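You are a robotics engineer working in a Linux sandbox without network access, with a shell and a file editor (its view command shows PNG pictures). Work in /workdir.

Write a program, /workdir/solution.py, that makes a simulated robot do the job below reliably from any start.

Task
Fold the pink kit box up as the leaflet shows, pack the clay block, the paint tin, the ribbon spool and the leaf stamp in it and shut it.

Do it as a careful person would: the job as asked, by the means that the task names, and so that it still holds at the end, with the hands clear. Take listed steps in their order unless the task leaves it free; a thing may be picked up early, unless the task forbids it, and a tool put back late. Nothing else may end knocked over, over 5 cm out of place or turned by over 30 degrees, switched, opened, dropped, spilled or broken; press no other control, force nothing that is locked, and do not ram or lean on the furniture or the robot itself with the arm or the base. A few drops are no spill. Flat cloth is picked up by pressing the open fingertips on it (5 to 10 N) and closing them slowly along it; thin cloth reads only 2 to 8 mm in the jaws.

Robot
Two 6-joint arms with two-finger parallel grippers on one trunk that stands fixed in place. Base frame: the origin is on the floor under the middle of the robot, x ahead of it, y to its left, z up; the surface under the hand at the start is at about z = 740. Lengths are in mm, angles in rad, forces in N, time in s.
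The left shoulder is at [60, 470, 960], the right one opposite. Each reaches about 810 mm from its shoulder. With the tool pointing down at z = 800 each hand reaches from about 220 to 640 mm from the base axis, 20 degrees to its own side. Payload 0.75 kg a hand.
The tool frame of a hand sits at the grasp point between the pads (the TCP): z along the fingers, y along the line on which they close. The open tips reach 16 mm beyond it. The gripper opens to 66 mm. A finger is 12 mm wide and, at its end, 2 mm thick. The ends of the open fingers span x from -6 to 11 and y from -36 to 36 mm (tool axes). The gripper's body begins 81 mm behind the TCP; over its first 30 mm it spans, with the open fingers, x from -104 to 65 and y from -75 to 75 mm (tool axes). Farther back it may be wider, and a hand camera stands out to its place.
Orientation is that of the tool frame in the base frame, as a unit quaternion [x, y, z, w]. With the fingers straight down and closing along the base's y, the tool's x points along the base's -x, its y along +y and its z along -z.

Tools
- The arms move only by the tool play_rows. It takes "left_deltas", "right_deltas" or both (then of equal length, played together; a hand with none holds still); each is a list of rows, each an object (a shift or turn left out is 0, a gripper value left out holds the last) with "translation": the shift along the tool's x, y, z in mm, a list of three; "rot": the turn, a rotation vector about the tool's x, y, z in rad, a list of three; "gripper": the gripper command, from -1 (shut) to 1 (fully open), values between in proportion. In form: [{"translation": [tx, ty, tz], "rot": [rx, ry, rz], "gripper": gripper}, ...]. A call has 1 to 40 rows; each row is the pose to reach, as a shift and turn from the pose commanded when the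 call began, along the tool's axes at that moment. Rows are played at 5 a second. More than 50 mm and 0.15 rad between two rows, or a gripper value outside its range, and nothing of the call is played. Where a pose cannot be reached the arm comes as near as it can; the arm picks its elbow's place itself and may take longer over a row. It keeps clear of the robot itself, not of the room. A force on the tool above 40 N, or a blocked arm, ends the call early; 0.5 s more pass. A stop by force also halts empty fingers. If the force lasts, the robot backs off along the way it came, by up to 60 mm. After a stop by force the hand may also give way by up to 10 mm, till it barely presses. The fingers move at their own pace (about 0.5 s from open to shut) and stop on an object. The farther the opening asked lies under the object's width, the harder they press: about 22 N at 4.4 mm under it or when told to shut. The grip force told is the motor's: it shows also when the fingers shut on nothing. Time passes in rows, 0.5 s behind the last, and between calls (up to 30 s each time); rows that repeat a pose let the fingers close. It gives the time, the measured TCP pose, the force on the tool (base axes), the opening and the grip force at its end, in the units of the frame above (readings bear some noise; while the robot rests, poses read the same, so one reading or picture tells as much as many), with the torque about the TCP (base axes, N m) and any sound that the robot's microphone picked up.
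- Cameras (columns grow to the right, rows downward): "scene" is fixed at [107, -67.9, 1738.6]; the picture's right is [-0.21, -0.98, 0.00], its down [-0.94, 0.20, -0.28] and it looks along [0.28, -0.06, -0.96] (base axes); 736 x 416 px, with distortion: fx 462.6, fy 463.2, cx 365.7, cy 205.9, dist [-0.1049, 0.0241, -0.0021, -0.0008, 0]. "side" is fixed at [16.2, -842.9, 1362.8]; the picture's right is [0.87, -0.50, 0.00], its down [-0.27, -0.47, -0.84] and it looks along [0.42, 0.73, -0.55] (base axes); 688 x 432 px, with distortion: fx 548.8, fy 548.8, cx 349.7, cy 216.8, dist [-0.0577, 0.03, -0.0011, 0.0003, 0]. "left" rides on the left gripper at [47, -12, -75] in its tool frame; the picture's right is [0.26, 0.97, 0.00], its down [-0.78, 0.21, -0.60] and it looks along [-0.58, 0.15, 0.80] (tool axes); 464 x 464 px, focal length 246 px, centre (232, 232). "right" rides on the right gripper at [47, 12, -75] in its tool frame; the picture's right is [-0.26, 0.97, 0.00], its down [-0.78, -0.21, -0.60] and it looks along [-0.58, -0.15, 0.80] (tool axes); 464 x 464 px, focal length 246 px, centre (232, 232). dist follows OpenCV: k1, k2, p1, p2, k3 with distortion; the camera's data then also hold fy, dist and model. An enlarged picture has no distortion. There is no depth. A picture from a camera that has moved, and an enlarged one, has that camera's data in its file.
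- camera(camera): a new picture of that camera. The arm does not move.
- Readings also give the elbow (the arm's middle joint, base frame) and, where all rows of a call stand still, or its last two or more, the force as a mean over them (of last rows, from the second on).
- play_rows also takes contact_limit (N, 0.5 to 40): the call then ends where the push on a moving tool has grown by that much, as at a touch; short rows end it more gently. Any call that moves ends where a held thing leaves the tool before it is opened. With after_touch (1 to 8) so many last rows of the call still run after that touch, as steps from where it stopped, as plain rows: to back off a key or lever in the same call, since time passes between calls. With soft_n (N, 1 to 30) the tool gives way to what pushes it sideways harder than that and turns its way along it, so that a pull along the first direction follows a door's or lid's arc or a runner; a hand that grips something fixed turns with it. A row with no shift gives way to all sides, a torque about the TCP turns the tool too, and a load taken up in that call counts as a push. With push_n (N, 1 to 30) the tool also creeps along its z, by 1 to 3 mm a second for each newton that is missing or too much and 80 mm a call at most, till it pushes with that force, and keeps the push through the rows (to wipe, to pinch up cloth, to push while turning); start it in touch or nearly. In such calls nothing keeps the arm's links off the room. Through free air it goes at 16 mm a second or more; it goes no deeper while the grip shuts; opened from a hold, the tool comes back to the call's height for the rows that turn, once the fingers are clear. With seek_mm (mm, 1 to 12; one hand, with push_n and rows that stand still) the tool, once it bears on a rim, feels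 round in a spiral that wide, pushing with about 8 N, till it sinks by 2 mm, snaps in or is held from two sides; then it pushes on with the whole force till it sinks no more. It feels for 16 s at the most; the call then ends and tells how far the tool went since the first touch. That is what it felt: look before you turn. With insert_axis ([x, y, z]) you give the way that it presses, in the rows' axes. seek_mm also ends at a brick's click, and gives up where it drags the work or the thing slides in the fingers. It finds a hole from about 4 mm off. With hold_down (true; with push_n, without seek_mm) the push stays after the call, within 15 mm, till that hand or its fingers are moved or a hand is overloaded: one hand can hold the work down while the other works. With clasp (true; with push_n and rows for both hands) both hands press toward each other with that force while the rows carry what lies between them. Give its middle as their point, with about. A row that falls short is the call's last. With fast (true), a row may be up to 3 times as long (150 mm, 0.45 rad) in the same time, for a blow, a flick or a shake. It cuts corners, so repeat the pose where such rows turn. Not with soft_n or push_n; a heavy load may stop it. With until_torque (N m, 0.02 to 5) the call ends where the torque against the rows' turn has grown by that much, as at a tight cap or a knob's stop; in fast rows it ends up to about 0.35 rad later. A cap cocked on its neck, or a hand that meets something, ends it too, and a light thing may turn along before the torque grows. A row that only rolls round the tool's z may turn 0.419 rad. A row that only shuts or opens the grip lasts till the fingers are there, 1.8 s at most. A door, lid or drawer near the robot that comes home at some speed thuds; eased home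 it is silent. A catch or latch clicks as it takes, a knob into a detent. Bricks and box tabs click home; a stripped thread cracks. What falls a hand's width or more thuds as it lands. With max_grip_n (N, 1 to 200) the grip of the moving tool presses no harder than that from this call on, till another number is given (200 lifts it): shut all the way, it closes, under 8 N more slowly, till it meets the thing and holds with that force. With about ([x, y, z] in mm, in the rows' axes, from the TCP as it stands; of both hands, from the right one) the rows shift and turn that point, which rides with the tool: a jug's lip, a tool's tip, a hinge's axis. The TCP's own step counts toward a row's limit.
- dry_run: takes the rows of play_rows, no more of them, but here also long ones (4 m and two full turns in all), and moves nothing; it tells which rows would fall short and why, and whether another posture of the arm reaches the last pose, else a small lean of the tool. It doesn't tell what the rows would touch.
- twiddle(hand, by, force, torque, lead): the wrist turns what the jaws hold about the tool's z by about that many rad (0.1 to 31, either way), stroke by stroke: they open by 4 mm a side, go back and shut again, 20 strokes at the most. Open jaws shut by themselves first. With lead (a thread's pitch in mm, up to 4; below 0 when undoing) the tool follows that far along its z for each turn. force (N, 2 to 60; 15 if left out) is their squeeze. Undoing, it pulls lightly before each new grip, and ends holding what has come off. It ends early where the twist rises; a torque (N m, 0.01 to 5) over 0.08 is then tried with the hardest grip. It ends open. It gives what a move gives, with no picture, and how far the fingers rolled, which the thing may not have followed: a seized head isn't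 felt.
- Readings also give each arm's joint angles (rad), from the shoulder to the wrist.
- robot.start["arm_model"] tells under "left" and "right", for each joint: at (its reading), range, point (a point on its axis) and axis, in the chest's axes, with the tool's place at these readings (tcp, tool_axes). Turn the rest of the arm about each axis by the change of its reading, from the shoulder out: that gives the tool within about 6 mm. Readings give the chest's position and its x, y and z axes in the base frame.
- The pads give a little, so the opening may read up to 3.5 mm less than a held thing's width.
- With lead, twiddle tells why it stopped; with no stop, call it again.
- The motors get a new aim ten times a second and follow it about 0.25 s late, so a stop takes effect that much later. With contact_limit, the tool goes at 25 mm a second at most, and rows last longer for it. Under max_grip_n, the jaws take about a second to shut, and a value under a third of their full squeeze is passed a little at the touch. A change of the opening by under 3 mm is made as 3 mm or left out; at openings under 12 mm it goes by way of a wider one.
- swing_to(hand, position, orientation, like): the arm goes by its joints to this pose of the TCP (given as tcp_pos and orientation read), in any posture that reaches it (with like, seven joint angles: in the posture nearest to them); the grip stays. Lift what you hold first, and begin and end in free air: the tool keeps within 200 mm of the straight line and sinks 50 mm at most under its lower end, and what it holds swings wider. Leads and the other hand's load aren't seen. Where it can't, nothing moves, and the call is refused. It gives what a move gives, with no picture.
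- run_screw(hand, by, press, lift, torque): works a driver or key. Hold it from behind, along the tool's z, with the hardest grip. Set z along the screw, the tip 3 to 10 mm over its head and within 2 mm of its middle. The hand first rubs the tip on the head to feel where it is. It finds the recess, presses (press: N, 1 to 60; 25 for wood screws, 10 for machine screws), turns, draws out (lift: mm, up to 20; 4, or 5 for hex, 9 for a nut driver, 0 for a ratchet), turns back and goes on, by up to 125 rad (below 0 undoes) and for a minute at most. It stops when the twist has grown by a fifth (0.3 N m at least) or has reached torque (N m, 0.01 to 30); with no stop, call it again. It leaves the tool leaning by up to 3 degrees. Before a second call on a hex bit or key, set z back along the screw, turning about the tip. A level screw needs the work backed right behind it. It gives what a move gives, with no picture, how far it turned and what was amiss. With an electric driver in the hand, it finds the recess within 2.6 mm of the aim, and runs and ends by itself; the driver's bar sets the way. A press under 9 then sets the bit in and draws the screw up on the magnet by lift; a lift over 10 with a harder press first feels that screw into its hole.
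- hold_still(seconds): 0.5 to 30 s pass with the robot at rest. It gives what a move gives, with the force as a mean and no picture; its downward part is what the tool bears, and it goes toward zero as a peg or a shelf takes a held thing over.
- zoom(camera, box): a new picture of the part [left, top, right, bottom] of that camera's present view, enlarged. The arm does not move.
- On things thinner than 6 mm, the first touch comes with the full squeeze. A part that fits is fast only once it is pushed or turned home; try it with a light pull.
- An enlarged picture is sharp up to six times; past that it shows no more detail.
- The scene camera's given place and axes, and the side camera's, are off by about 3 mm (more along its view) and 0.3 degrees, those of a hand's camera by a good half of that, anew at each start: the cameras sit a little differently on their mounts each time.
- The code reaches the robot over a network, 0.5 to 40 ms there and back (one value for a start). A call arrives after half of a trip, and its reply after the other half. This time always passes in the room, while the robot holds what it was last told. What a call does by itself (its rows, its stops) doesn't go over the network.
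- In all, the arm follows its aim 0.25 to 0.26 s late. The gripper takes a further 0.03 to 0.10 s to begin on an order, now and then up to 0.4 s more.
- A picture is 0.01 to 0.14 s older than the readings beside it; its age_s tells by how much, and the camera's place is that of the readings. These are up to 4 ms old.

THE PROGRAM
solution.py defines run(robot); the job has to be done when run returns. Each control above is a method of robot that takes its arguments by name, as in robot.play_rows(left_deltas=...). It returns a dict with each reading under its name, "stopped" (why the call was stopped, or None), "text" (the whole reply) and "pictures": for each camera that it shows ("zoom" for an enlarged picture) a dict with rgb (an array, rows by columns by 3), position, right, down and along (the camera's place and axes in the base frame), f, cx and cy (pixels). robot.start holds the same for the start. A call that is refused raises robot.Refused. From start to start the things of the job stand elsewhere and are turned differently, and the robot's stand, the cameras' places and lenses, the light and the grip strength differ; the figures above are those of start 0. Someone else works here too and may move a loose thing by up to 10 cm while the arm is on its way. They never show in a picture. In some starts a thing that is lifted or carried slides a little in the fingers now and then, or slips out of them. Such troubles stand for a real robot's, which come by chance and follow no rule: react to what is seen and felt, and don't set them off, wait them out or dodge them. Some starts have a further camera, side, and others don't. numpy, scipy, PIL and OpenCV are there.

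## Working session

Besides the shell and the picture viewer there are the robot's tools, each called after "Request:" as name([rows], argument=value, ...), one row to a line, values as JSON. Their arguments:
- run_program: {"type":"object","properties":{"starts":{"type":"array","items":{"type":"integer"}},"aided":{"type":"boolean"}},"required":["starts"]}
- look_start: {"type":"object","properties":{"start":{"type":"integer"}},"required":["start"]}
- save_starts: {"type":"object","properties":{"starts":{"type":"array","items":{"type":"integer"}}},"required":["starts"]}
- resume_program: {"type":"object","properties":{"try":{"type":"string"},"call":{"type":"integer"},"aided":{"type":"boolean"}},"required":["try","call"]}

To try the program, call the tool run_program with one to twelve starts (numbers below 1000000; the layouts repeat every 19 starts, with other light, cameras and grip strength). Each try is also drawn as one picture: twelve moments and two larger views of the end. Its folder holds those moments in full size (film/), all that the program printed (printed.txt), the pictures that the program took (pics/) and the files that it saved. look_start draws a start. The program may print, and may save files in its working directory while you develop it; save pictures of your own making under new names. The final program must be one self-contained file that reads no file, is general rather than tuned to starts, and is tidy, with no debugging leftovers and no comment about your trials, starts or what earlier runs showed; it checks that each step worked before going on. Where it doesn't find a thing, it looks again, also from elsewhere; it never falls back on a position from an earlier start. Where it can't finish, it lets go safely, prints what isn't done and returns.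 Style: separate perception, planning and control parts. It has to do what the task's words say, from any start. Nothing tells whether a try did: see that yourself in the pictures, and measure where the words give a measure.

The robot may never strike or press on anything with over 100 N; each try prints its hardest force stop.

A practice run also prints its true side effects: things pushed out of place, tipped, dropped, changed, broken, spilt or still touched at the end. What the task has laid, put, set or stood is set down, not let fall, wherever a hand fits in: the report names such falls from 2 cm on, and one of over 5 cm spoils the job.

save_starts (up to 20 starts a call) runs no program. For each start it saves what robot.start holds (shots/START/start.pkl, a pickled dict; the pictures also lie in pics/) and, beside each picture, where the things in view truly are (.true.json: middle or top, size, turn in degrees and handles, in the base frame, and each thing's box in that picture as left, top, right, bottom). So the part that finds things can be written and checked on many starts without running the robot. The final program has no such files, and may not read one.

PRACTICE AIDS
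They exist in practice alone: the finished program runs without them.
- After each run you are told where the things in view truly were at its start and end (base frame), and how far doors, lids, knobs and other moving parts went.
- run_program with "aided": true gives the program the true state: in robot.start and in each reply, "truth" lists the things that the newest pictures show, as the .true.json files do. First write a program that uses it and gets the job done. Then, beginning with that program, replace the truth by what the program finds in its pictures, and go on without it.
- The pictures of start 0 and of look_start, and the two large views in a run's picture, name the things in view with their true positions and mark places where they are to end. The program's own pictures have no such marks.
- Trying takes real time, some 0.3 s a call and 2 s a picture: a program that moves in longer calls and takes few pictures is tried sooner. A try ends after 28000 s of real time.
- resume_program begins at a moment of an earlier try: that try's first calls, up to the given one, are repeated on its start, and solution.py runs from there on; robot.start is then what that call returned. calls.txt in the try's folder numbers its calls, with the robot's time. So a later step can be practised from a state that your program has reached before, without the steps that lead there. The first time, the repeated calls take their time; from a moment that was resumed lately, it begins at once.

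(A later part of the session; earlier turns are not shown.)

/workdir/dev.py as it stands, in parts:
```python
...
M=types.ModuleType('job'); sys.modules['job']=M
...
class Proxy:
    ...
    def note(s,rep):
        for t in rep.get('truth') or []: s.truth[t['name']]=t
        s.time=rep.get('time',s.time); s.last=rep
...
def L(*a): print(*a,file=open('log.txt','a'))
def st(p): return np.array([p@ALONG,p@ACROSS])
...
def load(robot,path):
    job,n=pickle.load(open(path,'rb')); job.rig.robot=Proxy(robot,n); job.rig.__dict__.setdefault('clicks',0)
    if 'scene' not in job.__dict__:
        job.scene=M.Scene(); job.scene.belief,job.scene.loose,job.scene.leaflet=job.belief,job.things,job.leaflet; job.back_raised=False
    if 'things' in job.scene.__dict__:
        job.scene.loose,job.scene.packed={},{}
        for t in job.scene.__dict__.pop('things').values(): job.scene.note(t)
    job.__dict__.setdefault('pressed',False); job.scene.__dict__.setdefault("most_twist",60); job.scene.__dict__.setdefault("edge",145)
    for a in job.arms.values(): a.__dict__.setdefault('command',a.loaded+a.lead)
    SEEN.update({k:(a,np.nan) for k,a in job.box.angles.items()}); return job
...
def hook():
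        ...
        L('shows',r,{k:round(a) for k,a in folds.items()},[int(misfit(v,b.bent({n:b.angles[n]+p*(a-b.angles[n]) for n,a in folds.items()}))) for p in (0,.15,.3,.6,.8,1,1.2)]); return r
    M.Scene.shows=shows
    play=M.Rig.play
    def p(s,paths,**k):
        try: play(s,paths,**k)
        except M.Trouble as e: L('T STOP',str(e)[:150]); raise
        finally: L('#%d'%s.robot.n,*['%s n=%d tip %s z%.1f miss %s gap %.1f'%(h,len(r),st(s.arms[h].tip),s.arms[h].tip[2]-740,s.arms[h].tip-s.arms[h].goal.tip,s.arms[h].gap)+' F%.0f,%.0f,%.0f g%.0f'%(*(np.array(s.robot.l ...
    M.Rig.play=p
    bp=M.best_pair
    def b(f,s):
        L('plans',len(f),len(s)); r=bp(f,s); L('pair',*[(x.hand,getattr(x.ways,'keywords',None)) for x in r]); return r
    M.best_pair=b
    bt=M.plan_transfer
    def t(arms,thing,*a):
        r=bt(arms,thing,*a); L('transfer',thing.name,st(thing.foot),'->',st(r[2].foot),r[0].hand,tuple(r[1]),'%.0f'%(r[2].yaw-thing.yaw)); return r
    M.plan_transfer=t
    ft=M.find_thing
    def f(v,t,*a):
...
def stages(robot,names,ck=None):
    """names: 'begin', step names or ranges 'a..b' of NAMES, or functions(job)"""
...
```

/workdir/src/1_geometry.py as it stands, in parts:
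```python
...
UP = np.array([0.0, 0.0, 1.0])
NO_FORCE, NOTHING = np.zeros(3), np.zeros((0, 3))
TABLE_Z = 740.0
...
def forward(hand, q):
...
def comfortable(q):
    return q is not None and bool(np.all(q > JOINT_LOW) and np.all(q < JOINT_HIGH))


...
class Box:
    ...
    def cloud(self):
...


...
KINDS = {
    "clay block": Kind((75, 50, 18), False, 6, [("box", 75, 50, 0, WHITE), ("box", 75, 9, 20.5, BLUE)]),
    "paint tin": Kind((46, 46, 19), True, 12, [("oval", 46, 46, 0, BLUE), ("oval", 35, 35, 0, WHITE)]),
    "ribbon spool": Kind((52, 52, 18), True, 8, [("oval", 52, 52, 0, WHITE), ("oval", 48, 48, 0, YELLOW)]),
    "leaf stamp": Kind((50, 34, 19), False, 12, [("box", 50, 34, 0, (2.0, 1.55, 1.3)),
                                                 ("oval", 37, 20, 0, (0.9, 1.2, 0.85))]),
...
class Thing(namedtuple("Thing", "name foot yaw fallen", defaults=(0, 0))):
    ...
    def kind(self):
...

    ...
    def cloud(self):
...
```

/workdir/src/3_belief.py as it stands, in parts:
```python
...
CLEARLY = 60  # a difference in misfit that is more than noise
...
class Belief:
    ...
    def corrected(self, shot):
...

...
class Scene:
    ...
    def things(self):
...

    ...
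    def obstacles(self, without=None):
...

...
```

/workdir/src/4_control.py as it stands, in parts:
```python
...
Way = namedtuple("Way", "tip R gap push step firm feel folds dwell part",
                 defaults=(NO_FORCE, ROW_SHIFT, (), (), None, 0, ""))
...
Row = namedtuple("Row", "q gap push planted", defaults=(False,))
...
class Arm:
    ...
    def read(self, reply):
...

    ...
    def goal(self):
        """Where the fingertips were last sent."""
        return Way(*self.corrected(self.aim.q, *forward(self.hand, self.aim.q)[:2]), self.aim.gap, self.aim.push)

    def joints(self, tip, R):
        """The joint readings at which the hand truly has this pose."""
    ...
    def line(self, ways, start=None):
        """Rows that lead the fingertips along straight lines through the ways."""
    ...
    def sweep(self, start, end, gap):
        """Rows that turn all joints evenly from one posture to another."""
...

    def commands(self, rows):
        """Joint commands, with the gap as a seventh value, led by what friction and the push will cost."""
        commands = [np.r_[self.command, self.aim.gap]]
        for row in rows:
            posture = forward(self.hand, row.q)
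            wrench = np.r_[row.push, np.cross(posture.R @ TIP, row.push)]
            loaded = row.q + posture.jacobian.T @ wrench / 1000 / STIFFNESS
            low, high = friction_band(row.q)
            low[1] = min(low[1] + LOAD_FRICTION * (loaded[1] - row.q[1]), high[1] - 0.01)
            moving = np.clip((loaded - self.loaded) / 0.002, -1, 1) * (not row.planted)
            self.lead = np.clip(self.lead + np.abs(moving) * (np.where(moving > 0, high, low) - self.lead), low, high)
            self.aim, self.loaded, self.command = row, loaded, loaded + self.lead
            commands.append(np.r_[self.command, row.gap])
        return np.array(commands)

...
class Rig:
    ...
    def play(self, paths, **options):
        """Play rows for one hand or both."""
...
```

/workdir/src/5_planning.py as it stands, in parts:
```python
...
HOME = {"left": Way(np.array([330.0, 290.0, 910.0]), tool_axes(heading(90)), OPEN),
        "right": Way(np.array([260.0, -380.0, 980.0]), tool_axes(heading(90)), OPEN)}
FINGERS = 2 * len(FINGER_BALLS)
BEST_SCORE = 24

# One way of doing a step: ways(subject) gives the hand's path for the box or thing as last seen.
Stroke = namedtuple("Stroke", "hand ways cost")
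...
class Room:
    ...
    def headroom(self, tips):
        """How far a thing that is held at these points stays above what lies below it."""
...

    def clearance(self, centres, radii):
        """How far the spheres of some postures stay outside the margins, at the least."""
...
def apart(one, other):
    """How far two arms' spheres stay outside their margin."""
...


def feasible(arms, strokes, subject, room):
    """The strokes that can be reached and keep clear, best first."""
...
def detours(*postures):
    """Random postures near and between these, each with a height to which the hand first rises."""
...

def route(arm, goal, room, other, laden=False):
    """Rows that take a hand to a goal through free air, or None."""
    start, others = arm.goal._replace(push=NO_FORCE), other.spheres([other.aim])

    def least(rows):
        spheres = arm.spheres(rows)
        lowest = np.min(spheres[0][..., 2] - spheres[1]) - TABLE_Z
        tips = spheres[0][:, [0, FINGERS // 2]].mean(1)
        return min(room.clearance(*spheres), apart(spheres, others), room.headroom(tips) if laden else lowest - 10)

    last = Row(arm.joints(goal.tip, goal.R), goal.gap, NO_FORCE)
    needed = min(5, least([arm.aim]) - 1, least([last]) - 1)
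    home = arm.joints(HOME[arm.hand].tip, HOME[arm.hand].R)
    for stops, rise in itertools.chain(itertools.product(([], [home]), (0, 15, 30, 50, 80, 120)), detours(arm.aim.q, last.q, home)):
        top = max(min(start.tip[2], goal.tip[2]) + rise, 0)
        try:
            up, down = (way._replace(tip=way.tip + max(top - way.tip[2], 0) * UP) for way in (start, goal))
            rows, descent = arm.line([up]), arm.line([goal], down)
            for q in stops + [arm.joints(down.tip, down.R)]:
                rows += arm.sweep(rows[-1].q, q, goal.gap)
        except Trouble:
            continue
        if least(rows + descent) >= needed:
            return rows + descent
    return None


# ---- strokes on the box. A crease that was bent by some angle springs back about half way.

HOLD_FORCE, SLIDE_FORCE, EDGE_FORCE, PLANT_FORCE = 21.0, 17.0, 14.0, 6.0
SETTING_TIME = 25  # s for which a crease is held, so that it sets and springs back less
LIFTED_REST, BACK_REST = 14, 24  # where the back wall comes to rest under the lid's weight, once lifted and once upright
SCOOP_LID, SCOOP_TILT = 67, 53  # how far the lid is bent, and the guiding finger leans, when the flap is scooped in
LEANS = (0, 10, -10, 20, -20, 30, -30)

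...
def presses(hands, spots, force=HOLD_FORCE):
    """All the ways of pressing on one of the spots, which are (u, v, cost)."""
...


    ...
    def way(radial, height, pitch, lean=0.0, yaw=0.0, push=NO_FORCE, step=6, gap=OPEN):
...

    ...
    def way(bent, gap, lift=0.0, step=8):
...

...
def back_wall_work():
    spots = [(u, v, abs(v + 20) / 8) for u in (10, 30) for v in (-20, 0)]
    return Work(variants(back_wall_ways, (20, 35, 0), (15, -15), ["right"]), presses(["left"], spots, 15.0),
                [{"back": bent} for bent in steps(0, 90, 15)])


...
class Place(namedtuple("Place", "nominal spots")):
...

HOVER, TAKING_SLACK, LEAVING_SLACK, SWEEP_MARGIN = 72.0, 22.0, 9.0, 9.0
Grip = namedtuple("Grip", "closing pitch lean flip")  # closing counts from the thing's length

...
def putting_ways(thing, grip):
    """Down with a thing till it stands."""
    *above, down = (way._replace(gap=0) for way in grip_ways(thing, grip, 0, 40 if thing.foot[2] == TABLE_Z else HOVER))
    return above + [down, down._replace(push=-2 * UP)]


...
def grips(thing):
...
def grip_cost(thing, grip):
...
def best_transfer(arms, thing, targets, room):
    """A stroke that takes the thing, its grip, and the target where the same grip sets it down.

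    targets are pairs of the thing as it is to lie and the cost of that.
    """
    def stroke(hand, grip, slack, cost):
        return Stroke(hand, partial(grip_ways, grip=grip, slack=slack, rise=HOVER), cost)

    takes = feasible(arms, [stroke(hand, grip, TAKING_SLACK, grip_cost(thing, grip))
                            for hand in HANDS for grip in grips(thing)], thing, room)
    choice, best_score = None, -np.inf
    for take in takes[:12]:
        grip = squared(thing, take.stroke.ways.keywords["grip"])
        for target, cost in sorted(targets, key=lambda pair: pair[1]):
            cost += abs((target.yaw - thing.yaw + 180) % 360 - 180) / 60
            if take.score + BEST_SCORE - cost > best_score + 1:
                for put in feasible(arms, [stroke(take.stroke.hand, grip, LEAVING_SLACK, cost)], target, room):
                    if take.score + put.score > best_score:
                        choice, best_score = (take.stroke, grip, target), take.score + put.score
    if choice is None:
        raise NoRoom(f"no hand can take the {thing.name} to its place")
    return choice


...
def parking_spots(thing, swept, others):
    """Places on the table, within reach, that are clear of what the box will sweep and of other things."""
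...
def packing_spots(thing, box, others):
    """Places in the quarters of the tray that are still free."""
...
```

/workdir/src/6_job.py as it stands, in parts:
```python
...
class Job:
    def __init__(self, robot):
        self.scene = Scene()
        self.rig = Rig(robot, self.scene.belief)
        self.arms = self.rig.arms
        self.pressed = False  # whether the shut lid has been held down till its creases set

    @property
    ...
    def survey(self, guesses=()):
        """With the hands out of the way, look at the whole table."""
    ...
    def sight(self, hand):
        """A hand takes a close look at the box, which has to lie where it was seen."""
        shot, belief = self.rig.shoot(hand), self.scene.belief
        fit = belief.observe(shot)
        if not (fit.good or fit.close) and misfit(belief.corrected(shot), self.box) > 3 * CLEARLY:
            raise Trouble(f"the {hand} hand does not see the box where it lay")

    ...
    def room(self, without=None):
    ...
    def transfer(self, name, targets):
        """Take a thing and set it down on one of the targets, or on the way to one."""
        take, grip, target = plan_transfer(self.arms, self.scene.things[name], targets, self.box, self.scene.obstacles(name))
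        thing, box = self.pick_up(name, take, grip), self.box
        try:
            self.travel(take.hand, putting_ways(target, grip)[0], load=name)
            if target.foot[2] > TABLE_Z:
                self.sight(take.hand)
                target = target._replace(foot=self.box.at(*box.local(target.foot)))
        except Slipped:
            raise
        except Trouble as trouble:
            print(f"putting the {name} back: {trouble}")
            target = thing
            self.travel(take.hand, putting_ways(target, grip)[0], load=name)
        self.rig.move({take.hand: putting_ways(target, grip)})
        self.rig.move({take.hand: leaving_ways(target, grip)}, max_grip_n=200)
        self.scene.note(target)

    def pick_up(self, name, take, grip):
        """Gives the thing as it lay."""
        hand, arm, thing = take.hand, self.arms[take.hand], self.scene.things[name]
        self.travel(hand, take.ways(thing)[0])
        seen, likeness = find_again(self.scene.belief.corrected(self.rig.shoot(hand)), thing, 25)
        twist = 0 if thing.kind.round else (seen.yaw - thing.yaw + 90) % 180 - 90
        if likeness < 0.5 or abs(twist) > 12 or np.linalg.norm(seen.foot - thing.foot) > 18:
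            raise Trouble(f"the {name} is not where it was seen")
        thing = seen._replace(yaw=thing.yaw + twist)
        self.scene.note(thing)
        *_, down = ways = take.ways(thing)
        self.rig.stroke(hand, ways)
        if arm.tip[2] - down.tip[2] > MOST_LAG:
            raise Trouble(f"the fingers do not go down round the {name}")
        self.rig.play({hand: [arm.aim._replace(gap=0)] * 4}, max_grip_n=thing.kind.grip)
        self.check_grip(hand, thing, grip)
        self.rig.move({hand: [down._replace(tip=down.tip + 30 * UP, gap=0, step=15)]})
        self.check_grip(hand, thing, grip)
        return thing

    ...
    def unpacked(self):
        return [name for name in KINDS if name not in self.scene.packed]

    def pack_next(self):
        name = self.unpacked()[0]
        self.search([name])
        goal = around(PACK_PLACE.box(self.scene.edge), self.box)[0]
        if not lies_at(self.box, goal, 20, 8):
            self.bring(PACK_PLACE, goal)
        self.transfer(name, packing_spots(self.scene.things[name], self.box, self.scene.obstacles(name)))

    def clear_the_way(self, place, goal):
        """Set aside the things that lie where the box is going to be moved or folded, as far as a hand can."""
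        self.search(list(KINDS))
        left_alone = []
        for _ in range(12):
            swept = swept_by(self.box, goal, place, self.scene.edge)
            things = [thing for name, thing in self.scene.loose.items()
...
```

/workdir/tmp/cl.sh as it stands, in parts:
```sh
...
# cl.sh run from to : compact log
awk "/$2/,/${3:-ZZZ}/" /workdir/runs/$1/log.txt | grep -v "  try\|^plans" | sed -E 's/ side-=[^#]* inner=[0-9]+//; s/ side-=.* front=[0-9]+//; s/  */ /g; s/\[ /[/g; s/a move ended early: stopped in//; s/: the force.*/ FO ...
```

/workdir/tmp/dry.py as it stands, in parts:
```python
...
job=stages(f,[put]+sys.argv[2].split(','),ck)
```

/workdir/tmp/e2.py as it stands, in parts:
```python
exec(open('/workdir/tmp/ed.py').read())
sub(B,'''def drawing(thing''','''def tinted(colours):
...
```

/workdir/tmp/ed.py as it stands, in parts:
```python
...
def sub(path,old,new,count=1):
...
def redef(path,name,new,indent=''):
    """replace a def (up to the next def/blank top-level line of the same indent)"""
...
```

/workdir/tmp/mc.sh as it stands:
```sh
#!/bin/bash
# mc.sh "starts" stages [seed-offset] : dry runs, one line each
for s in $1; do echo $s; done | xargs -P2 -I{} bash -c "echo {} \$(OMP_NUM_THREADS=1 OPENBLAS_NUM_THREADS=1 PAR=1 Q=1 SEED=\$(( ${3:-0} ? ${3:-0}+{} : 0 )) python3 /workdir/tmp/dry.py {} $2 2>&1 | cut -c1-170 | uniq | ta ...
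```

View /workdir/tmp/a.png

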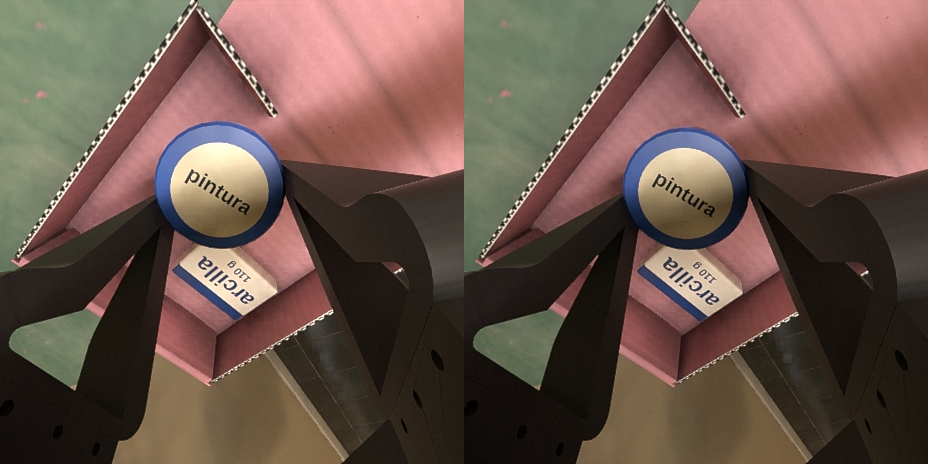

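```bash
cd /workdir && f(){ sed -E 's/ side-=.* inner=[0-9]+//; s/  */ /g; s/\[ /[/g; s/n=[0-9]+ tip //g; s/; the comm.*//; s/a move ended.*\((left|right) hand\).*/\1 FORCE/; s/\.[0-9]([] ])/\1/g; s/gap [0-9]+ //g; s/ g[0-9]+//g; s/left/L/g; s/right/R/g' | grep -v "^chose\|^plans\|try \|^thing" | cut -c1-170; }; for s in 129 132 120; do echo $s; awk '/^STAGE wall/,/^STAGE flat/' runs/080_start$s/log.txt | f | awk '/^pair/,/^shows|STOP/' | head -12; done; echo 127;  awk '/^STAGE side\+/,/STOP/' runs/080_start127/log.txt | f | tail -7; echo 123;  awk '/^STAGE roll/,/STOP/' runs/080_start123/log.txt | f | tail -8;  grep -A1 STOP runs/080_start123/log.txt | f | tail -1; grep -A1 STOP runs/080_start1{27,29,32}/log.txt -h | f
```

```text
129
pair ('R', {'along': 20, 'lean': 15, 'flip': 1}) ('L', {'closing': 0, 'pitch': 0, 'lean': -20, 'flip': 1, 'spot': [30, -20], 'force': 15.0})
#250 L [426 334. ] z67 miss [-0 -1 0] F-1,10,2 B[398 310 136. ]
#251 R [74 343] z71 miss [3 1 2] F-5,-1,2 B[398 310 136. ]
look R 454 0.91 sur 1 [0 -0 0] [-0. 0. -0.] [-0 1 -0] 
#253 L [426 328] z5 miss [-3 1 0] F-0,2,18 B[398 310 136. ]
#254 R [69 338] z2 miss [-1 -1 0] F-1,-1,15 L [426 328] z5 miss [-3 1 0] F1,3,18 B[398 310 136. ]
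#255 R [79 338. ] z3 miss [1 1 1] F-12,0,-1 L [426 328] z5 miss [-3 1 0] F4,5,20 B[398 311 136. ]
T STOP L FORCE
pair ('R', {'along': 20, 'lean': 15, 'flip': 1}) ('L', {'closing': 180, 'pitch': 0, 'lean': 20, 'flip': -1, 'spot': [30, -20], 'force': 15.0})
#266 L [434 334] z65 miss [-0 -1. -1] F-1,11,2 B[406 311 136. ]
#267 R [80 342] z70 miss [2 1 2] F-6,-1,2 B[406 311 136. ]
look R 454 0.98 sur 0 [-0 -0 -0. ] [-0. 0. -0.] [-0 0 -0 0 0] 
132
pair ('R', {'along': 20, 'lean': 15, 'flip': 1}) ('L', {'closing': 180, 'pitch': 0, 'lean': 20, 'flip': -1, 'spot': [30, -20], 'force': 15.0})
#242 L [429 332] z64 miss [0 -1 -2. ] F-1,10,1 B[397 309 136. ]
#243 R [76 340] z70 miss [3 1 2. ] F-5,-1,2 B[397 309 136. ]
look R 469 0 sur 0 [0 -0 0] [-0. 0. -0.] [-0 0 -0] 
#245 L [427 328] z6 miss [-3 0 1] F0,4,22 B[397 309 136. ]
#246 R [70 338] z2 miss [-1 -2. 0] F-1,-0,11 L [427 328. ] z6 miss [-3 0 1] F2,3,19 B[397 309 136. ]
#247 R [80. 336] z3 miss [-0 1 0] F-15,-0,-2 L [428 328] z6 miss [-3 0 1] F4,0,20 B[397 309 136. ]
T STOP L FORCE
pair ('R', {'along': 20, 'lean': 15, 'flip': 1}) ('L', {'closing': 180, 'pitch': 0, 'lean': 20, 'flip': -1, 'spot': [30, -20], 'force': 15.0})
#258 L [435 331] z65 miss [-0 -0 -1] F-0,11,2 B[403 309 136. ]
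#259 R [81 339] z70 miss [1 2 2] F-5,-1,2 B[403 309 136. ]
look R 469 0.95 sur 0 [0 0 -0] [-0. -0. -0.] [-0 -0 0. 0 0. ] 
120
pair ('R', {'along': 20, 'lean': 15, 'flip': 1}) ('L', {'closing': 0, 'pitch': 0, 'lean': -20, 'flip': 1, 'spot': [30, -20], 'force': 15.0})
#254 L [429 333. ] z64 miss [0 0 -2. ] F-0,12,2 B[398 313 135. ]
#255 R [73 338] z69 miss [0 1 1] F-5,-1,1 B[398 313 135. ]
look R 471 0.92 sur 0 [0. -0 0] [-0. 0. -0.] [-0 0 -0] 
#257 L [428 329] z5 miss [-2 1 0] F-0,3,24 B[398 313 136. ]
#258 R [71. 337] z2 miss [-1 -1 0] F-0,0,14 L [428 329] z5 miss [-2 1 0] F0,2,20 B[398 313 136. ]
#259 R [80 337] z2 miss [0 1 0] F-14,-0,-2 L [429 329] z5 miss [-2 2 0] F4,5,19 B[398 313 136. ]
#260 R [93 330] z78 miss [2 2 2] F-2,-0,-4 L [433 329] z5 miss [1. 4 0] F3,1,20 B[404 314. 136. ] lid=8
shows True {'back': 4, 'lid': 10} [5568, 5505, 5471, 5020, 4323, 3308, 1967]
127
pair ('L', {'along': -40, 'lean': -15, 'flip': -1, 'name': 'side+', 'twist': -1, 'size': (48, 177, 38), 'last': 130, 'dwell': 25}) ('R', {'closing': 0, 'pitch': 25, 'lean
#87 R [222 386] z69 miss [0 1 2] F-6,1,3 B[181 359 133. ] side-=74
#88 L [232 253] z67 miss [1 1 -1] F3,10,1 B[181 359 133. ] side-=74
look L 593 1 sur 0 [-0 0 -0. ] [-0. 0. -0.] [0 -0 0. 0. ] 
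#90 R [217 386] z3 miss [-3 -2 -0] F-0,-1,20 B[181 359 133. ] side-=74
#91 L [230 261] z3 miss [1 -0 1] F0,16,-2 R [217 386] z4 miss [-3 -2 -1] F-1,-7,23 B[182 360 133. ] side-=74
T STOP R FORCE
123
#165 L [296 220] z54 miss [-3 -1 -3] F1,9,5 R [175 356] z8 miss [-2 -2 0] F-14,-7,30 B[224 291 135. ]
#166 L [295. 220] z50 miss [-1. 1 -5] F2,5,0 R [175 356] z8 miss [-2 -2 0] F-11,-5,28 B[224 291 135. ]
#167 L [295 220] z51 miss [0 3 -6] F3,-3,-2 R [175 356] z8 miss [-2 -2 0] F-11,-4,28 B[224 291 135. ]
#168 L [294 220] z51 miss [2 4 -7] F6,-4,-2 R [175 356] z8 miss [-2 -2 0] F-11,-4,28 B[224 291 135. ]
#169 L [289 220] z51 miss [4 5 -5] F4,6,1 R [175 356] z8 miss [-2 -2 0] F-9,-5,27 B[225 290 135. ]
#170 L [288 221] z51 miss [5 6 -4] F6,11,7 R [175 356] z8 miss [-2 -2 0] F-11,-7,27 B[225 290 135. ]
#171 L [287 222. ] z50 miss [6 6 -3] F7,12,10 R [175 356] z8 miss [-2. -2 0] F-8,-5,28 B[225 290 135. ]
T STOP R FORCE
#239 L [303 244] z8 miss [0. 0. -0] F-0,-2,1 R [176 364] z7 miss [-0 0 0] F-2,-1,5 B[226 289 135. ]
T STOP R FORCE
#92 L [222 260] z19 miss [0 0 0] F-1,2,1 R [218 390] z7 miss [-0 -0 0] F-2,1,0 B[180 365 132. ] side-=73
--
T STOP L FORCE
#216 L [297 246] z17 miss [-0 -0 0. ] F1,-6,3 R [176 372] z7 miss [-0 -0 -0] F-3,0,7 B[224 292 136. ]
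--
T STOP L FORCE
#281 R [78 364] z18 miss [0 -0 0] F0,-1,-1 L [432 340] z4 miss [0 0 1. ] F-2,6,0 B[408. 344 136. ]
--
T STOP L FORCE
#296 R [87 374. ] z3 miss [-0 -0 -0] F3,0,1 L [414 343. ] z3 miss [0 0 0] F0,4,0 B[408. 341 137. ]
--
T STOP L FORCE
#182 L [294 246] z26 miss [-0. -0 0] F-0,4,-0 R [174 371] z8 miss [0 -0 0] F-2,-0,4 B[224 290 136. ]
T STOP L FORCE
#183 L [294 246] z25 miss [0 0 0] F-1,5,-0 R [174 371] z8 miss [0 -0 0] F-1,0,3 B[224 290 136. ]
--
T STOP L FORCE
#187 L [296 248] z18 miss [0 -0 0] F2,3,1 R [173 371] z8 miss [-0 -0 -0] F-2,-0,4 B[222 290 136. ]
--
T STOP L FORCE
#256 R [76 330] z19 miss [0 -0 -0] F-0,-1,-1 L [429 329] z5 miss [0 -0 0] F-0,2,-0 B[403 311 136. ]
--
T STOP L FORCE
#173 L [297 247] z26 miss [0 0 0] F1,5,2 R [175 370] z7 miss [0 0 0] F-3,-1,4 B[223 289 136. ]
--
T STOP L FORCE
#176 L [297 244] z16 miss [0 -0 0] F1,6,-0 R [174 370] z8 miss [-0 0 0] F-3,-0,5 B[221 289 137. ]
--
T STOP L FORCE
#180 L [297 245] z11 miss [0 -0 0] F0,4,-0 R [174 370] z8 miss [-0 -0 -0] F-3,-0,6 B[221 289 137. ]
--
T STOP L FORCE
#182 L [299. 245] z10 miss [0. 0 -0] F-1,-4,2 R [174 370] z8 miss [0 -0 0] F-3,0,6 B[221 289 137. ]
--
T STOP L FORCE
#248 R [77 330] z19 miss [-0 -0 0] F-1,0,-0 L [429 328] z6 miss [0. 0 0. ] F-1,4,1 B[402 310 136. ]
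```

```bash
cd /workdir && python3 - <<'E'
exec(open('/workdir/tmp/ed.py').read())
sub(P,'''HOVER, TAKING_SLACK, LEAVING_SLACK, SWEEP_MARGIN = 72.0, 22.0, 9.0, 9.0
''','''HOVER, SWEEP_MARGIN = 72.0, 9.0
TAKING_SLACK, TIGHT_SLACK, LEAVING_SLACK = 22.0, 12.0, 9.0  # how much wider than a thing the fingers open
''')
sub(P,'''    takes = feasible(arms, [stroke(hand, grip, TAKING_SLACK, grip_cost(thing, grip))
                            for hand in HANDS for grip in grips(thing)], thing, room)
    choice, best_score = None, -np.inf
    for take in takes[:12]:
''','''    def takes(slack):
        return feasible(arms, [stroke(hand, grip, slack, grip_cost(thing, grip))
                               for hand in HANDS for grip in grips(thing)], thing, room)

    choice, best_score = None, -np.inf
    for take in (takes(TAKING_SLACK) or takes(TIGHT_SLACK))[:12]:
''')
sub(P,'presses(["left"], spots, 15.0)','presses(["left"], spots, 11.0)')
sub(J,'''        self.pressed = False  # whether the shut lid has been held down till its creases set
''','''        self.taken = set()    # the things that were taken and not yet set down
        self.pressed = False  # whether the shut lid has been held down till its creases set
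''')
sub(J,"> 3 * CLEARLY:","> 10 * CLEARLY:")
sub(J,'''        self.scene.note(target)
''','''        self.scene.note(target)
        self.taken.discard(name)
''')
sub(J,'''        self.rig.play({hand: [arm.aim._replace(gap=0)] * 4}, max_grip_n=thing.kind.grip)
''','''        self.taken.add(name)
        self.rig.play({hand: [arm.aim._replace(gap=0)] * 4}, max_grip_n=thing.kind.grip)
''')
sub(J,'''        return [name for name in KINDS if name not in self.scene.packed]
''','''        """The things that are not in the tray, or fell into it and have yet to be set down properly."""
        return [name for name in KINDS if name not in self.scene.packed or name in self.taken]
''')
sub(J,'''        self.transfer(name, packing_spots(self.scene.things[name], self.box, self.scene.obstacles(name)))
''','''        try:
            self.transfer(name, packing_spots(self.scene.things[name], self.box, self.scene.obstacles(name)))
        except NoRoom:
            if name not in self.scene.packed:
                raise
            print(f"The {name} stays where it fell in the tray, as no hand fits in there.")
            self.taken.discard(name)
''')
sub('dev.py',"job.__dict__.setdefault('pressed',False);","job.__dict__.setdefault('pressed',False); job.__dict__.setdefault('taken',set());")
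E
cat > solution.py <<'E'
exec(open('/workdir/dev.py').read())
def mark(job): job.taken.add('leaf stamp')
def run(robot):
    stages(robot,[sync,mark,'pack..press'],'/workdir/runs/080_start126/ck_pack.pkl')
E
cat tmp/dry.py | head -60; grep cpu runs/080_start126/log.txt | tail -4 | cut -c1-60
```

```text
"""plan stages offline (dry.py start stages [seed]): the fake robot plays the rows; looks confirm the first guess"""
import sys,os; sys.path.insert(0,'/workdir/tmp'); ck=os.path.abspath(sys.argv[1]) if sys.argv[1].endswith('pkl') else None
wd='/tmp/d%d'%os.getpid() if os.environ.get('PAR') else '/tmp'; os.makedirs(wd,exist_ok=True); os.chdir(wd)
from fake import Fake
exec(open('/workdir/dev.py').read())
os.environ['PAR']='1'; f=Fake(2 if ck else int(sys.argv[1])); open('log.txt','w'); J=[]
if os.environ.get('Q'): QUIET.append(1)
seed=int(os.environ.get('SEED',0)); rng=np.random.default_rng(seed)
T={t['name']:t for t in f.start['truth']}
def choose(s,shots,g,*a):
    for n,a in g[0].items(): s.reset(n,a+rng.normal(0,1.2)*bool(seed)*(a>40),1)
    return True
M.Belief.choose=choose; M.Belief.observe=lambda s,shot:M.Fit(0,0,999,1,0); M.Scene.shows=lambda *a:True
M.Scene.take_in=lambda *a:True; M.ROLLED_WALL=M.GAP_SLACK=M.MOST_LAG=M.LID_LAG=99; M.Belief.touch=lambda *a:None; M.Rig.shoot=lambda s,c:None; M.Belief.corrected=lambda *a:None
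M.find_thing=lambda v,t,*a:(t,1)
def seat(job,f=M.Job.seat_tabs): job.rig.clicks=2; f(job)
M.Job.seat_tabs=seat
ex=M.Belief.expect
def expect(s,b,sp): d=rng.uniform(-1,1,3)*[5,5,2.5]*bool(seed); ex(s,b.moved(b.x+d[0],b.y+d[1],b.yaw+d[2]),sp)
M.Belief.expect=expect
def put(job):
    J.append(job)
    if ck:
        for h,A in job.arms.items(): P=forward(h,A.loaded+A.lead); f.cmd[h]=(P.tcp,P.R)
    else:
        t=T['pink kit box']; ex(job.scene.belief,Box(*t['centre'][:2],t['yaw']-90),1)
        for n in KINDS: job.scene.loose[n]=Thing(n,np.array([*T[n]['centre'][:2],740.]),T[n]['yaw'])
        job.scene.leaflet=pickle.load(open('/workdir/tmp/leaflets.pkl','rb'))[int(sys.argv[1])]
        job.scene.edge=pickle.load(open('/workdir/tmp/table_edges.pkl','rb'))[int(sys.argv[1])]; B=job.scene.belief
        if seed:
            for h in HANDS: B.mean[B.index[h]]=rng.normal(size=14)*B.ARM*0.7
    if len(sys.argv)>3: exec(sys.argv[3],globals()|{'job':job})
job=stages(f,[put]+sys.argv[2].split(','),ck)
lift cpu6 #336 t=880 box [283.9 296.1] 60.4 err [4.1 1.3 0.4
pack cpu12 #387 t=974 box [284.  296.3] 60.4 err [4.4 1.3 0.
shut cpu5 #413 t=1052 box [285.8 300.8] 62.9 err [ 4.8  1.4 
press cpu0 #413 t=1052 box [285.8 300.8] 62.9 err [ 4.8  1.4
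```

Request:
resume_program(try="080_start126", call=387, aided=true)

```text
start 126: the program ran to its end; ended at 1073 s after 42 calls; force stops 0; side effects: kit stamp was dropped, not set down; leaf stamp was let fall 5 cm into its place; picture: runs/081_start126/film.png
truly, at the start (base frame, mm): pink kit box middle [298.0, -121.0, 741.0], turned 138.0 degrees; clay block middle [452.0, 87.0, 749.0], turned -83.0 degrees; pink kit box inside top [297.0, -122.0, 743.0], turned 138.0 degrees; paint tin middle [582.0, 45.0, 749.0], turned -165.0 degrees; ribbon spool middle [550.0, -205.0, 749.0], turned -110.0 degrees; leaf stamp middle [603.0, -141.0, 749.0], turned -82.0 degrees; pink kit box right front ear middle [295.0, 40.0, 741.0], turned to -0.0 degrees (shut 90.0, open 0.0); pink kit box inner wall middle [413.0, 5.0, 741.0], turned to 0.0 degrees (shut 90.0, open 0.0); pink kit box wall top middle [394.0, -15.0, 741.0], turned to -0.0 degrees (shut 90.0, open 0.0); pink kit box front wall middle [376.0, -35.0, 741.0], turned to -0.0 degrees (shut 90.0, open 0.0); pink kit box right side middle [216.0, -47.0, 741.0], turned to 0.0 degrees (shut 90.0, open 0.0); pink kit box left back ear middle [303.0, -281.0, 741.0], turned to 0.0 degrees (shut 90.0, open 0.0); pink kit box left side middle [381.0, -195.0, 741.0], turned to 0.0 degrees (shut 90.0, open 0.0); leaflet middle [413.0, -467.0, 873.0], turned -133.0 degrees; pink kit box left front ear middle [459.0, -108.0, 741.0], turned to -0.0 degrees (shut 90.0, open 0.0); pink kit box back wall middle [221.0, -207.0, 741.0], turned to -0.0 degrees (shut 90.0, open 0.0)
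truly, at the end (base frame, mm): pink kit box middle [409.0, -13.0, 741.0], turned 152.0 degrees; clay block middle [392.0, 20.0, 752.0], turned -28.0 degrees; pink kit box inside top [409.0, -15.0, 743.0], turned 152.0 degrees; paint tin middle [424.0, -58.0, 752.0], turned 167.0 degrees; ribbon spool middle [358.0, -43.0, 752.0], turned -108.0 degrees; leaf stamp middle [460.0, -7.0, 752.0], turned -86.0 degrees; leaflet middle [413.0, -467.0, 873.0], turned -133.0 degrees; pink kit box right front ear middle [400.0, 92.0, 766.0], turned to 89.6 degrees (shut 90.0, open 0.0); pink kit box wall top middle [451.0, 65.0, 790.0], turned to 88.5 degrees (shut 90.0, open 0.0); pink kit box front wall middle [452.0, 68.0, 766.0], turned to 89.4 degrees (shut 90.0, open 0.0); pink kit box lid flap middle [447.0, 57.0, 772.0], turned to 87.8 degrees (shut 90.0, open 0.0); pink kit box inner wall middle [449.0, 61.0, 766.0], turned to 90.7 degrees (shut 90.0, open 0.0); pink kit box right side middle [333.0, 27.0, 766.0], turned to 89.5 degrees (shut 90.0, open 0.0); pink kit box right lid wing middle [335.0, 22.0, 772.0], turned to 88.8 degrees (shut 90.0, open 0.0); pink kit box left front ear middle [502.0, 38.0, 766.0], turned to 89.6 degrees (shut 90.0, open 0.0); pink kit box lid middle [406.0, -20.0, 791.0], turned to 91.8 degrees (shut 90.0, open 0.0)
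truly, parts that move: pink kit box right front ear turns from 90 (shut) to 0 (open) degrees: -0 at the start, -0.2 to 91.1 on the way, 89.6 at the end; pink kit box inner wall turns from 90 (shut) to 0 (open) degrees: 0 at the start, 0 to 107 on the way, 90.7 at the end; pink kit box wall top turns from 90 (shut) to 0 (open) degrees: -0 at the start, -0 to 98.2 on the way, 88.5 at the end; pink kit box front wall turns from 90 (shut) to 0 (open) degrees: -0 at the start, -0.1 to 90.8 on the way, 89.4 at the end; pink kit box right side turns from 90 (shut) to 0 (open) degrees: 0 at the start, 0 to 133.5 on the way, 89.5 at the end; pink kit box left back ear turns from 90 (shut) to 0 (open) degrees: 0 at the start, -2 to 172 on the way, 93 at the end; pink kit box left side turns from 90 (shut) to 0 (open) degrees: 0 at the start, 0 to 135.9 on the way, 89.5 at the end; pink kit box left front ear turns from 90 (shut) to 0 (open) degrees: -0 at the start, -2.1 to 91 on the way, 89.6 at the end
sync cpu2 #390 t=976 box [283.9 296.3] 60.4 err [4.2 1.2 0.4] 
mark cpu0 #390 t=976 box [283.9 296.3] 60.4 err [4.2 1.2 0.4] 
pack cpu3 #403 t=998 box [283.8 297. ] 60.2 err [4.7 0.7 0.2] 
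shut cpu5 #429 t=1073 box [283.5 299.7] 62.2 err [3.3 1.5 0.2] back=86/16 lid=93/92 flap=75/88
press cpu0 #429 t=1073 box [283.5 299.7] 62.2 err [3.3 1.5 0.2]
```

```bash
cd /workdir; f(){ sed -E 's/ B\[.*//; s/  */ /g; s/\[ /[/g; s/n=[0-9]+ tip //; s/; the comm.*//' | grep -v "^chose\|^plans" | cut -c1-130; }; awk '/^STAGE pack/,/^STAGE shut/' runs/081_start126/log.txt | f; grep -h "heard\|thud" runs/080_start126/printed.txt runs/080_start126/log.txt | head
```

```text
STAGE pack
transfer leaf stamp [322.1 329.1] -> [322.6 331.3] left (180, -8, -30, 1) 2
#391 left [321.3 329.4] z86.8 miss [-0.4 -0.8 -1.6] gap 66.0 F5,9,1 g0
thing leaf stamp 25 [320. 329.8] 268 0.74
#393 left [319.9 328.7] z35.5 miss [-0.8 0.7 -1.8] gap 66.0 F-1,-3,2 g0
#394 left [320.1 328.7] z14.0 miss [-0.7 0.9 -2.4] gap 66.0 F4,9,3 g0
#395 left [319.5 330.9] z14.8 miss [0.4 -1.2 -1.6] gap 50.4 F2,3,2 g9
#396 left [319.6 326.7] z41.5 miss [-2.5 1.9 -4.8] gap 50.4 F1,2,-4 g10
#397 left [322.1 330.3] z86.9 miss [-1. 0.3 -0.4] gap 50.4 F1,0,-4 g10
look left 391 1.0 sur 0.6 [-0.1 0.1 -0.2] [-0. 0. 0.] [0.2 -0.2 -0.1 0. -0. -0.1 0.2 -0.1] 
#399 left [322.1 330.1] z14.4 miss [-1.4 0.8 -0.8] gap 50.4 F-0,-1,8 g10
#400 left [321.1 332.2] z89.5 miss [-0.6 -1.4 1.7] gap 58.8 F1,2,-4 g0
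 try left 590 1.0 sur 0.8 m 717 [2.9 0. -0.3 -0. 0. -0. -0. -0. ] 
#402 left [437.8 28. ] z171.7 miss [-0.6 -0.2 1.7] gap 65.8 F-1,-6,-1 g0
 try scene 639 0.96 sur 0.8 m 10900 [-2.6 -0.4 0.2 -0.2 -0. 0.2 0.1 0.1] 
thing clay block 9 [292.9 259.2] 330 0.85
thing paint tin 9 [259.3 336.5] 0 0.93
thing ribbon spool 9 [226.7 280.3] 0 0.82
thing leaf stamp 9 [321.6 328.6] 272 0.79
STAGE shut
   [206] heard: click, click
```

```bash
cd /workdir && cat > solution.py <<'E'
exec(open('/workdir/dev.py').read())
def out(job):
    n='leaf stamp'; job.transfer(n,parking_spots(job.scene.things[n],job.box.cloud(),job.scene.obstacles(n))); job.survey()
def run(robot):
    stages(robot,[sync,out,'pack'],'/workdir/runs/080_start126/ck_pack.pkl')
E
```

```text
(no output)
```

Request:
resume_program(try="080_start126", call=387, aided=true)

```text
start 126: the program ran to its end; ended at 1028 s after 27 calls; force stops 0; side effects: kit stamp was dropped, not set down; leaf stamp was let fall 5 cm into its place; picture: runs/082_start126/film.png
truly, at the start (base frame, mm): pink kit box middle [298.0, -121.0, 741.0], turned 138.0 degrees; clay block middle [452.0, 87.0, 749.0], turned -83.0 degrees; pink kit box inside top [297.0, -122.0, 743.0], turned 138.0 degrees; paint tin middle [582.0, 45.0, 749.0], turned -165.0 degrees; ribbon spool middle [550.0, -205.0, 749.0], turned -110.0 degrees; leaf stamp middle [603.0, -141.0, 749.0], turned -82.0 degrees; pink kit box right front ear middle [295.0, 40.0, 741.0], turned to -0.0 degrees (shut 90.0, open 0.0); pink kit box inner wall middle [413.0, 5.0, 741.0], turned to 0.0 degrees (shut 90.0, open 0.0); pink kit box wall top middle [394.0, -15.0, 741.0], turned to -0.0 degrees (shut 90.0, open 0.0); pink kit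 box front wall middle [376.0, -35.0, 741.0], turned to -0.0 degrees (shut 90.0, open 0.0); pink kit box right side middle [216.0, -47.0, 741.0], turned to 0.0 degrees (shut 90.0, open 0.0); pink kit box left back ear middle [303.0, -281.0, 741.0], turned to 0.0 degrees (shut 90.0, open 0.0); pink kit box left side middle [381.0, -195.0, 741.0], turned to 0.0 degrees (shut 90.0, open 0.0); leaflet middle [413.0, -467.0, 873.0], turned -133.0 degrees; pink kit box left front ear middle [459.0, -108.0, 741.0], turned to -0.0 degrees (shut 90.0, open 0.0); pink kit box back wall middle [221.0, -207.0, 741.0], turned to -0.0 degrees (shut 90.0, open 0.0)
truly, at the end (base frame, mm): pink kit box middle [406.0, -10.0, 741.0], turned 150.0 degrees; clay block middle [389.0, 24.0, 752.0], turned -30.0 degrees; pink kit box inside top [405.0, -11.0, 743.0], turned 150.0 degrees; paint tin middle [419.0, -54.0, 752.0], turned 165.0 degrees; ribbon spool middle [354.0, -37.0, 752.0], turned -110.0 degrees; leaf stamp middle [457.0, -8.0, 752.0], turned -150.0 degrees; pink kit box lid flap middle [254.0, -274.0, 817.0], turned to 75.8 degrees (shut 90.0, open 0.0); leaflet middle [413.0, -467.0, 873.0], turned -133.0 degrees; pink kit box left lid wing middle [367.0, -241.0, 795.0], turned to 90.0 degrees (shut 90.0, open 0.0); pink kit box lid middle [296.0, -202.0, 776.0], turned to -1.5 degrees (shut 90.0, open 0.0); pink kit box wall top middle [450.0, 67.0, 790.0], turned to 88.4 degrees (shut 90.0, open 0.0); pink kit box right lid wing middle [225.0, -160.0, 795.0], turned to 88.9 degrees (shut 90.0, open 0.0); pink kit box front wall middle [452.0, 70.0, 766.0], turned to 89.4 degrees (shut 90.0, open 0.0); pink kit box inner wall middle [448.0, 64.0, 766.0], turned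 to 90.8 degrees (shut 90.0, open 0.0); pink kit box right side middle [331.0, 34.0, 766.0], turned to 89.1 degrees (shut 90.0, open 0.0); pink kit box back wall middle [349.0, -109.0, 748.0], turned to 15.9 degrees (shut 90.0, open 0.0)
truly, parts that move: pink kit box right front ear turns from 90 (shut) to 0 (open) degrees: -0 at the start, -0 to -0 on the way, -0 at the end; pink kit box inner wall turns from 90 (shut) to 0 (open) degrees: 0 at the start, 0 to 90.8 on the way, 90.8 at the end; pink kit box wall top turns from 90 (shut) to 0 (open) degrees: -0 at the start, -0 to 88.4 on the way, 88.4 at the end; pink kit box front wall turns from 90 (shut) to 0 (open) degrees: -0 at the start, -0 to 89.4 on the way, 89.4 at the end; pink kit box right side turns from 90 (shut) to 0 (open) degrees: 0 at the start, 0 to 89.1 on the way, 89.1 at the end; pink kit box left back ear turns from 90 (shut) to 0 (open) degrees: 0 at the start, 0 to 93 on the way, 93 at the end; pink kit box left side turns from 90 (shut) to 0 (open) degrees: 0 at the start, 0 to 89.1 on the way, 89.1 at the end; pink kit box left front ear turns from 90 (shut) to 0 (open) degrees: -0 at the start, -0 to 89.6 on the way, 89.6 at the end
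sync cpu2 #390 t=976 box [283.9 296.3] 60.3 err [4.3 1.2 0.3] 
out cpu2 #401 t=1004 box [283.8 296.3] 60.3 err [4.2 1.2 0.3] 
pack cpu3 #414 t=1028 box [283.8 296.4] 60.3 err [4.3 1.1 0.3]
```

```bash
cd /workdir && python3 - <<'E'
exec(open('/workdir/tmp/ed.py').read())
redef(P,'route','''
def route(arm, goal, room, other, laden=False):
    """Rows that take a hand to a goal through free air, or None. A load is carried level, and as low as it can be."""
    start, others = arm.goal._replace(push=NO_FORCE), other.spheres([other.aim])

    def least(rows):
        spheres = arm.spheres(rows)
        lowest = np.min(spheres[0][..., 2] - spheres[1]) - TABLE_Z
        tips = spheres[0][:, [0, FINGERS // 2]].mean(1)
        return min(room.clearance(*spheres), apart(spheres, others), room.headroom(tips) if laden else lowest - 10)

    last = Row(arm.joints(goal.tip, goal.R), goal.gap, NO_FORCE)
    needed = min(5, least([arm.aim]) - 1, least([last]) - 1)
    home = arm.joints(HOME[arm.hand].tip, HOME[arm.hand].R)
    low, high = sorted((start.tip[2], goal.tip[2]))
    tries = [(stops, low + rise, False) for stops, rise in
             itertools.chain(itertools.product(([], [home]), (0, 15, 30, 50, 80, 120)), detours(arm.aim.q, last.q, home))]
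    if laden:
        roundabout = [stops for stops, _ in itertools.islice(detours(arm.aim.q, last.q), 40)]
        tries = ([([], top, True) for top in np.arange(high, CARRYING_Z, 4)]
                 + [(stops, max(high, CARRYING_Z - 4), True) for stops in roundabout] + tries)
    for stops, top, level in tries:
        try:
            up, down = (way._replace(tip=way.tip + max(top - way.tip[2], 0) * UP) for way in (start, goal))
            rows, descent = arm.line([up]), arm.line([goal], down)
            for q in stops + [arm.joints(down.tip, down.R)]:
                across = arm.sweep(rows[-1].q, q, goal.gap)
                rows += [arm.at_height(row, top) for row in across] if level else across
        except Trouble:
            continue
        if all(comfortable(row.q) for row in rows * level) and least(rows + descent) >= needed:
            return rows + descent
    return None
''')
sub(P,"BEST_SCORE = 24\n","BEST_SCORE = 24\nCARRYING_Z = TABLE_Z + 74  # the fingertips stay below this with a load, where there is a way\n")
sub(P,"40 if thing.foot[2] == TABLE_Z else HOVER))","40 if thing.foot[2] == TABLE_Z else 57))")
sub(C,'''    def commands(self, rows):''','''    def at_height(self, row, z):
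        """The row with its fingertips moved up or down to a height."""
        tip, R = self.pose(row)
        return row._replace(q=self.joints(np.r_[tip[:2], z], R))

    def commands(self, rows):''')
sub(C,'''        return Way(*self.corrected(self.aim.q, *forward(self.hand, self.aim.q)[:2]), self.aim.gap, self.aim.push)
''','''        return Way(*self.pose(self.aim), self.aim.gap, self.aim.push)

    def pose(self, row):
        return self.corrected(row.q, *forward(self.hand, row.q)[:2])
''')
sub('dev.py',"    bp=M.best_pair\n","""    rt=M.route
    def route(arm,goal,room,other,laden=False):
        t0=time.process_time(); r=rt(arm,goal,room,other,laden)
        if laden and r: L('carry',arm.hand,len(r),'top %.0f'%(max(arm.pose(x)[0][2] for x in r)-740),'goal %.0f'%(goal.tip[2]-740),st(arm.tip),st(goal.tip),'cpu %.1f'%(time.process_time()-t0))
        return r
    M.route=route
    bp=M.best_pair
""")
E
rm -rf /tmp/d[0-9]*; time tmp/mc.sh "0 1 2 4 6 9" side-..pack 2; grep -h ^carry /tmp/d[0-9]*/log.txt | cut -c1-90
```

```text
0 finished|
1 finished|
2 finished|
4 finished|
6 finished|
9 finished|
carry left 44 top 48 goal 48 [372.4 240.3] [572. 230.] cpu 0.1
carry left 44 top 49 goal 49 [409.8 328. ] [536. 302.] cpu 0.1
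carry left 9 top 68 goal 68 [575.2 234.5] [290.9 256.2] cpu 0.0
carry left 10 top 69 goal 69 [534.4 302.1] [246.5 334.3] cpu 0.0
carry right 21 top 67 goal 67 [279.4 512. ] [221.7 268.4] cpu 0.0
carry right 10 top 69 goal 69 [363.1 475.1] [317.2 327.8] cpu 0.0
carry left 7 top 46 goal 46 [395.2 230.5] [548. 206.] cpu 0.0
carry right 11 top 49 goal 49 [363.4 356.7] [260. 578.] cpu 0.0
carry right 11 top 46 goal 46 [214.8 503.7] [200. 530.] cpu 0.0
carry left 17 top 74 goal 66 [550.3 212. ] [295.4 254.5] cpu 0.1
carry right 13 top 67 goal 67 [266.7 578.1] [242.1 332.9] cpu 0.0
carry right 9 top 66 goal 66 [206.5 530.3] [227.3 270.6] cpu 0.0
carry right 7 top 69 goal 69 [328.8 505.1] [319.8 326.8] cpu 0.0
carry left 7 top 48 goal 48 [402.1 295.9] [548. 206.] cpu 0.0
carry right 11 top 49 goal 49 [350.2 399.3] [248. 530.] cpu 0.0
carry right 4 top 46 goal 46 [124.6 485.9] [116. 530.] cpu 0.0
carry left 9 top 68 goal 68 [551.3 210.7] [296.4 264. ] cpu 0.0
carry right 8 top 67 goal 67 [253.9 532.4] [242.4 342. ] cpu 0.0
carry right 10 top 66 goal 66 [120.9 533.6] [228.2 279.6] cpu 0.0
carry right 7 top 69 goal 69 [338.5 507.6] [320.2 336.5] cpu 0.0
carry left 43 top 48 goal 48 [442.9 296.3] [572. 254.] cpu 0.1
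carry right 11 top 49 goal 49 [338.5 348.6] [260. 554.] cpu 0.0
carry right 11 top 47 goal 47 [282.9 469.9] [140. 530.] cpu 0.0
carry left 9 top 68 goal 68 [575.4 259.2] [295.8 254.4] cpu 0.0
carry right 11 top 71 goal 67 [266.6 553.9] [247.6 336.2] cpu 0.0
carry right 9 top 66 goal 66 [146.1 530.6] [228.9 275. ] cpu 0.0
carry right 49 top 73 goal 69 [380.3 503.6] [318.1 327.1] cpu 0.2
carry left 19 top 46 goal 46 [386.  218.4] [548. 206.] cpu 0.0
carry left 44 top 49 goal 49 [401.2 313.4] [548. 302.] cpu 0.1
carry right 4 top 46 goal 46 [150.1 471.5] [128. 530.] cpu 0.0
carry left 9 top 70 goal 66 [551.5 211.5] [293.1 254.3] cpu 0.0
carry left 10 top 69 goal 69 [550.1 301.4] [254.3 330. ] cpu 0.0
carry right 10 top 66 goal 66 [134.2 530.2] [225.2 271.3] cpu 0.0
carry right 7 top 69 goal 69 [368.1 511.8] [318.4 326.3] cpu 0.0
carry left 7 top 48 goal 48 [392.1 258.1] [560. 254.] cpu 0.0
carry right 37 top 50 goal 50 [420.5 397.1] [140. 530.] cpu 0.1
carry left 9 top 68 goal 68 [562.9 257.4] [290.3 254.5] cpu 0.0
carry right 8 top 70 goal 66 [145.9 531. ] [248.8 334.1] cpu 0.0
carry right 10 top 66 goal 66 [238.1 548.8] [223.4 274.9] cpu 0.0
carry right 16 top 73 goal 69 [366.  497.7] [319.2 325.1] cpu 0.1
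real	3m48.536s
user	7m13.719s
sys	0m0.744s
```

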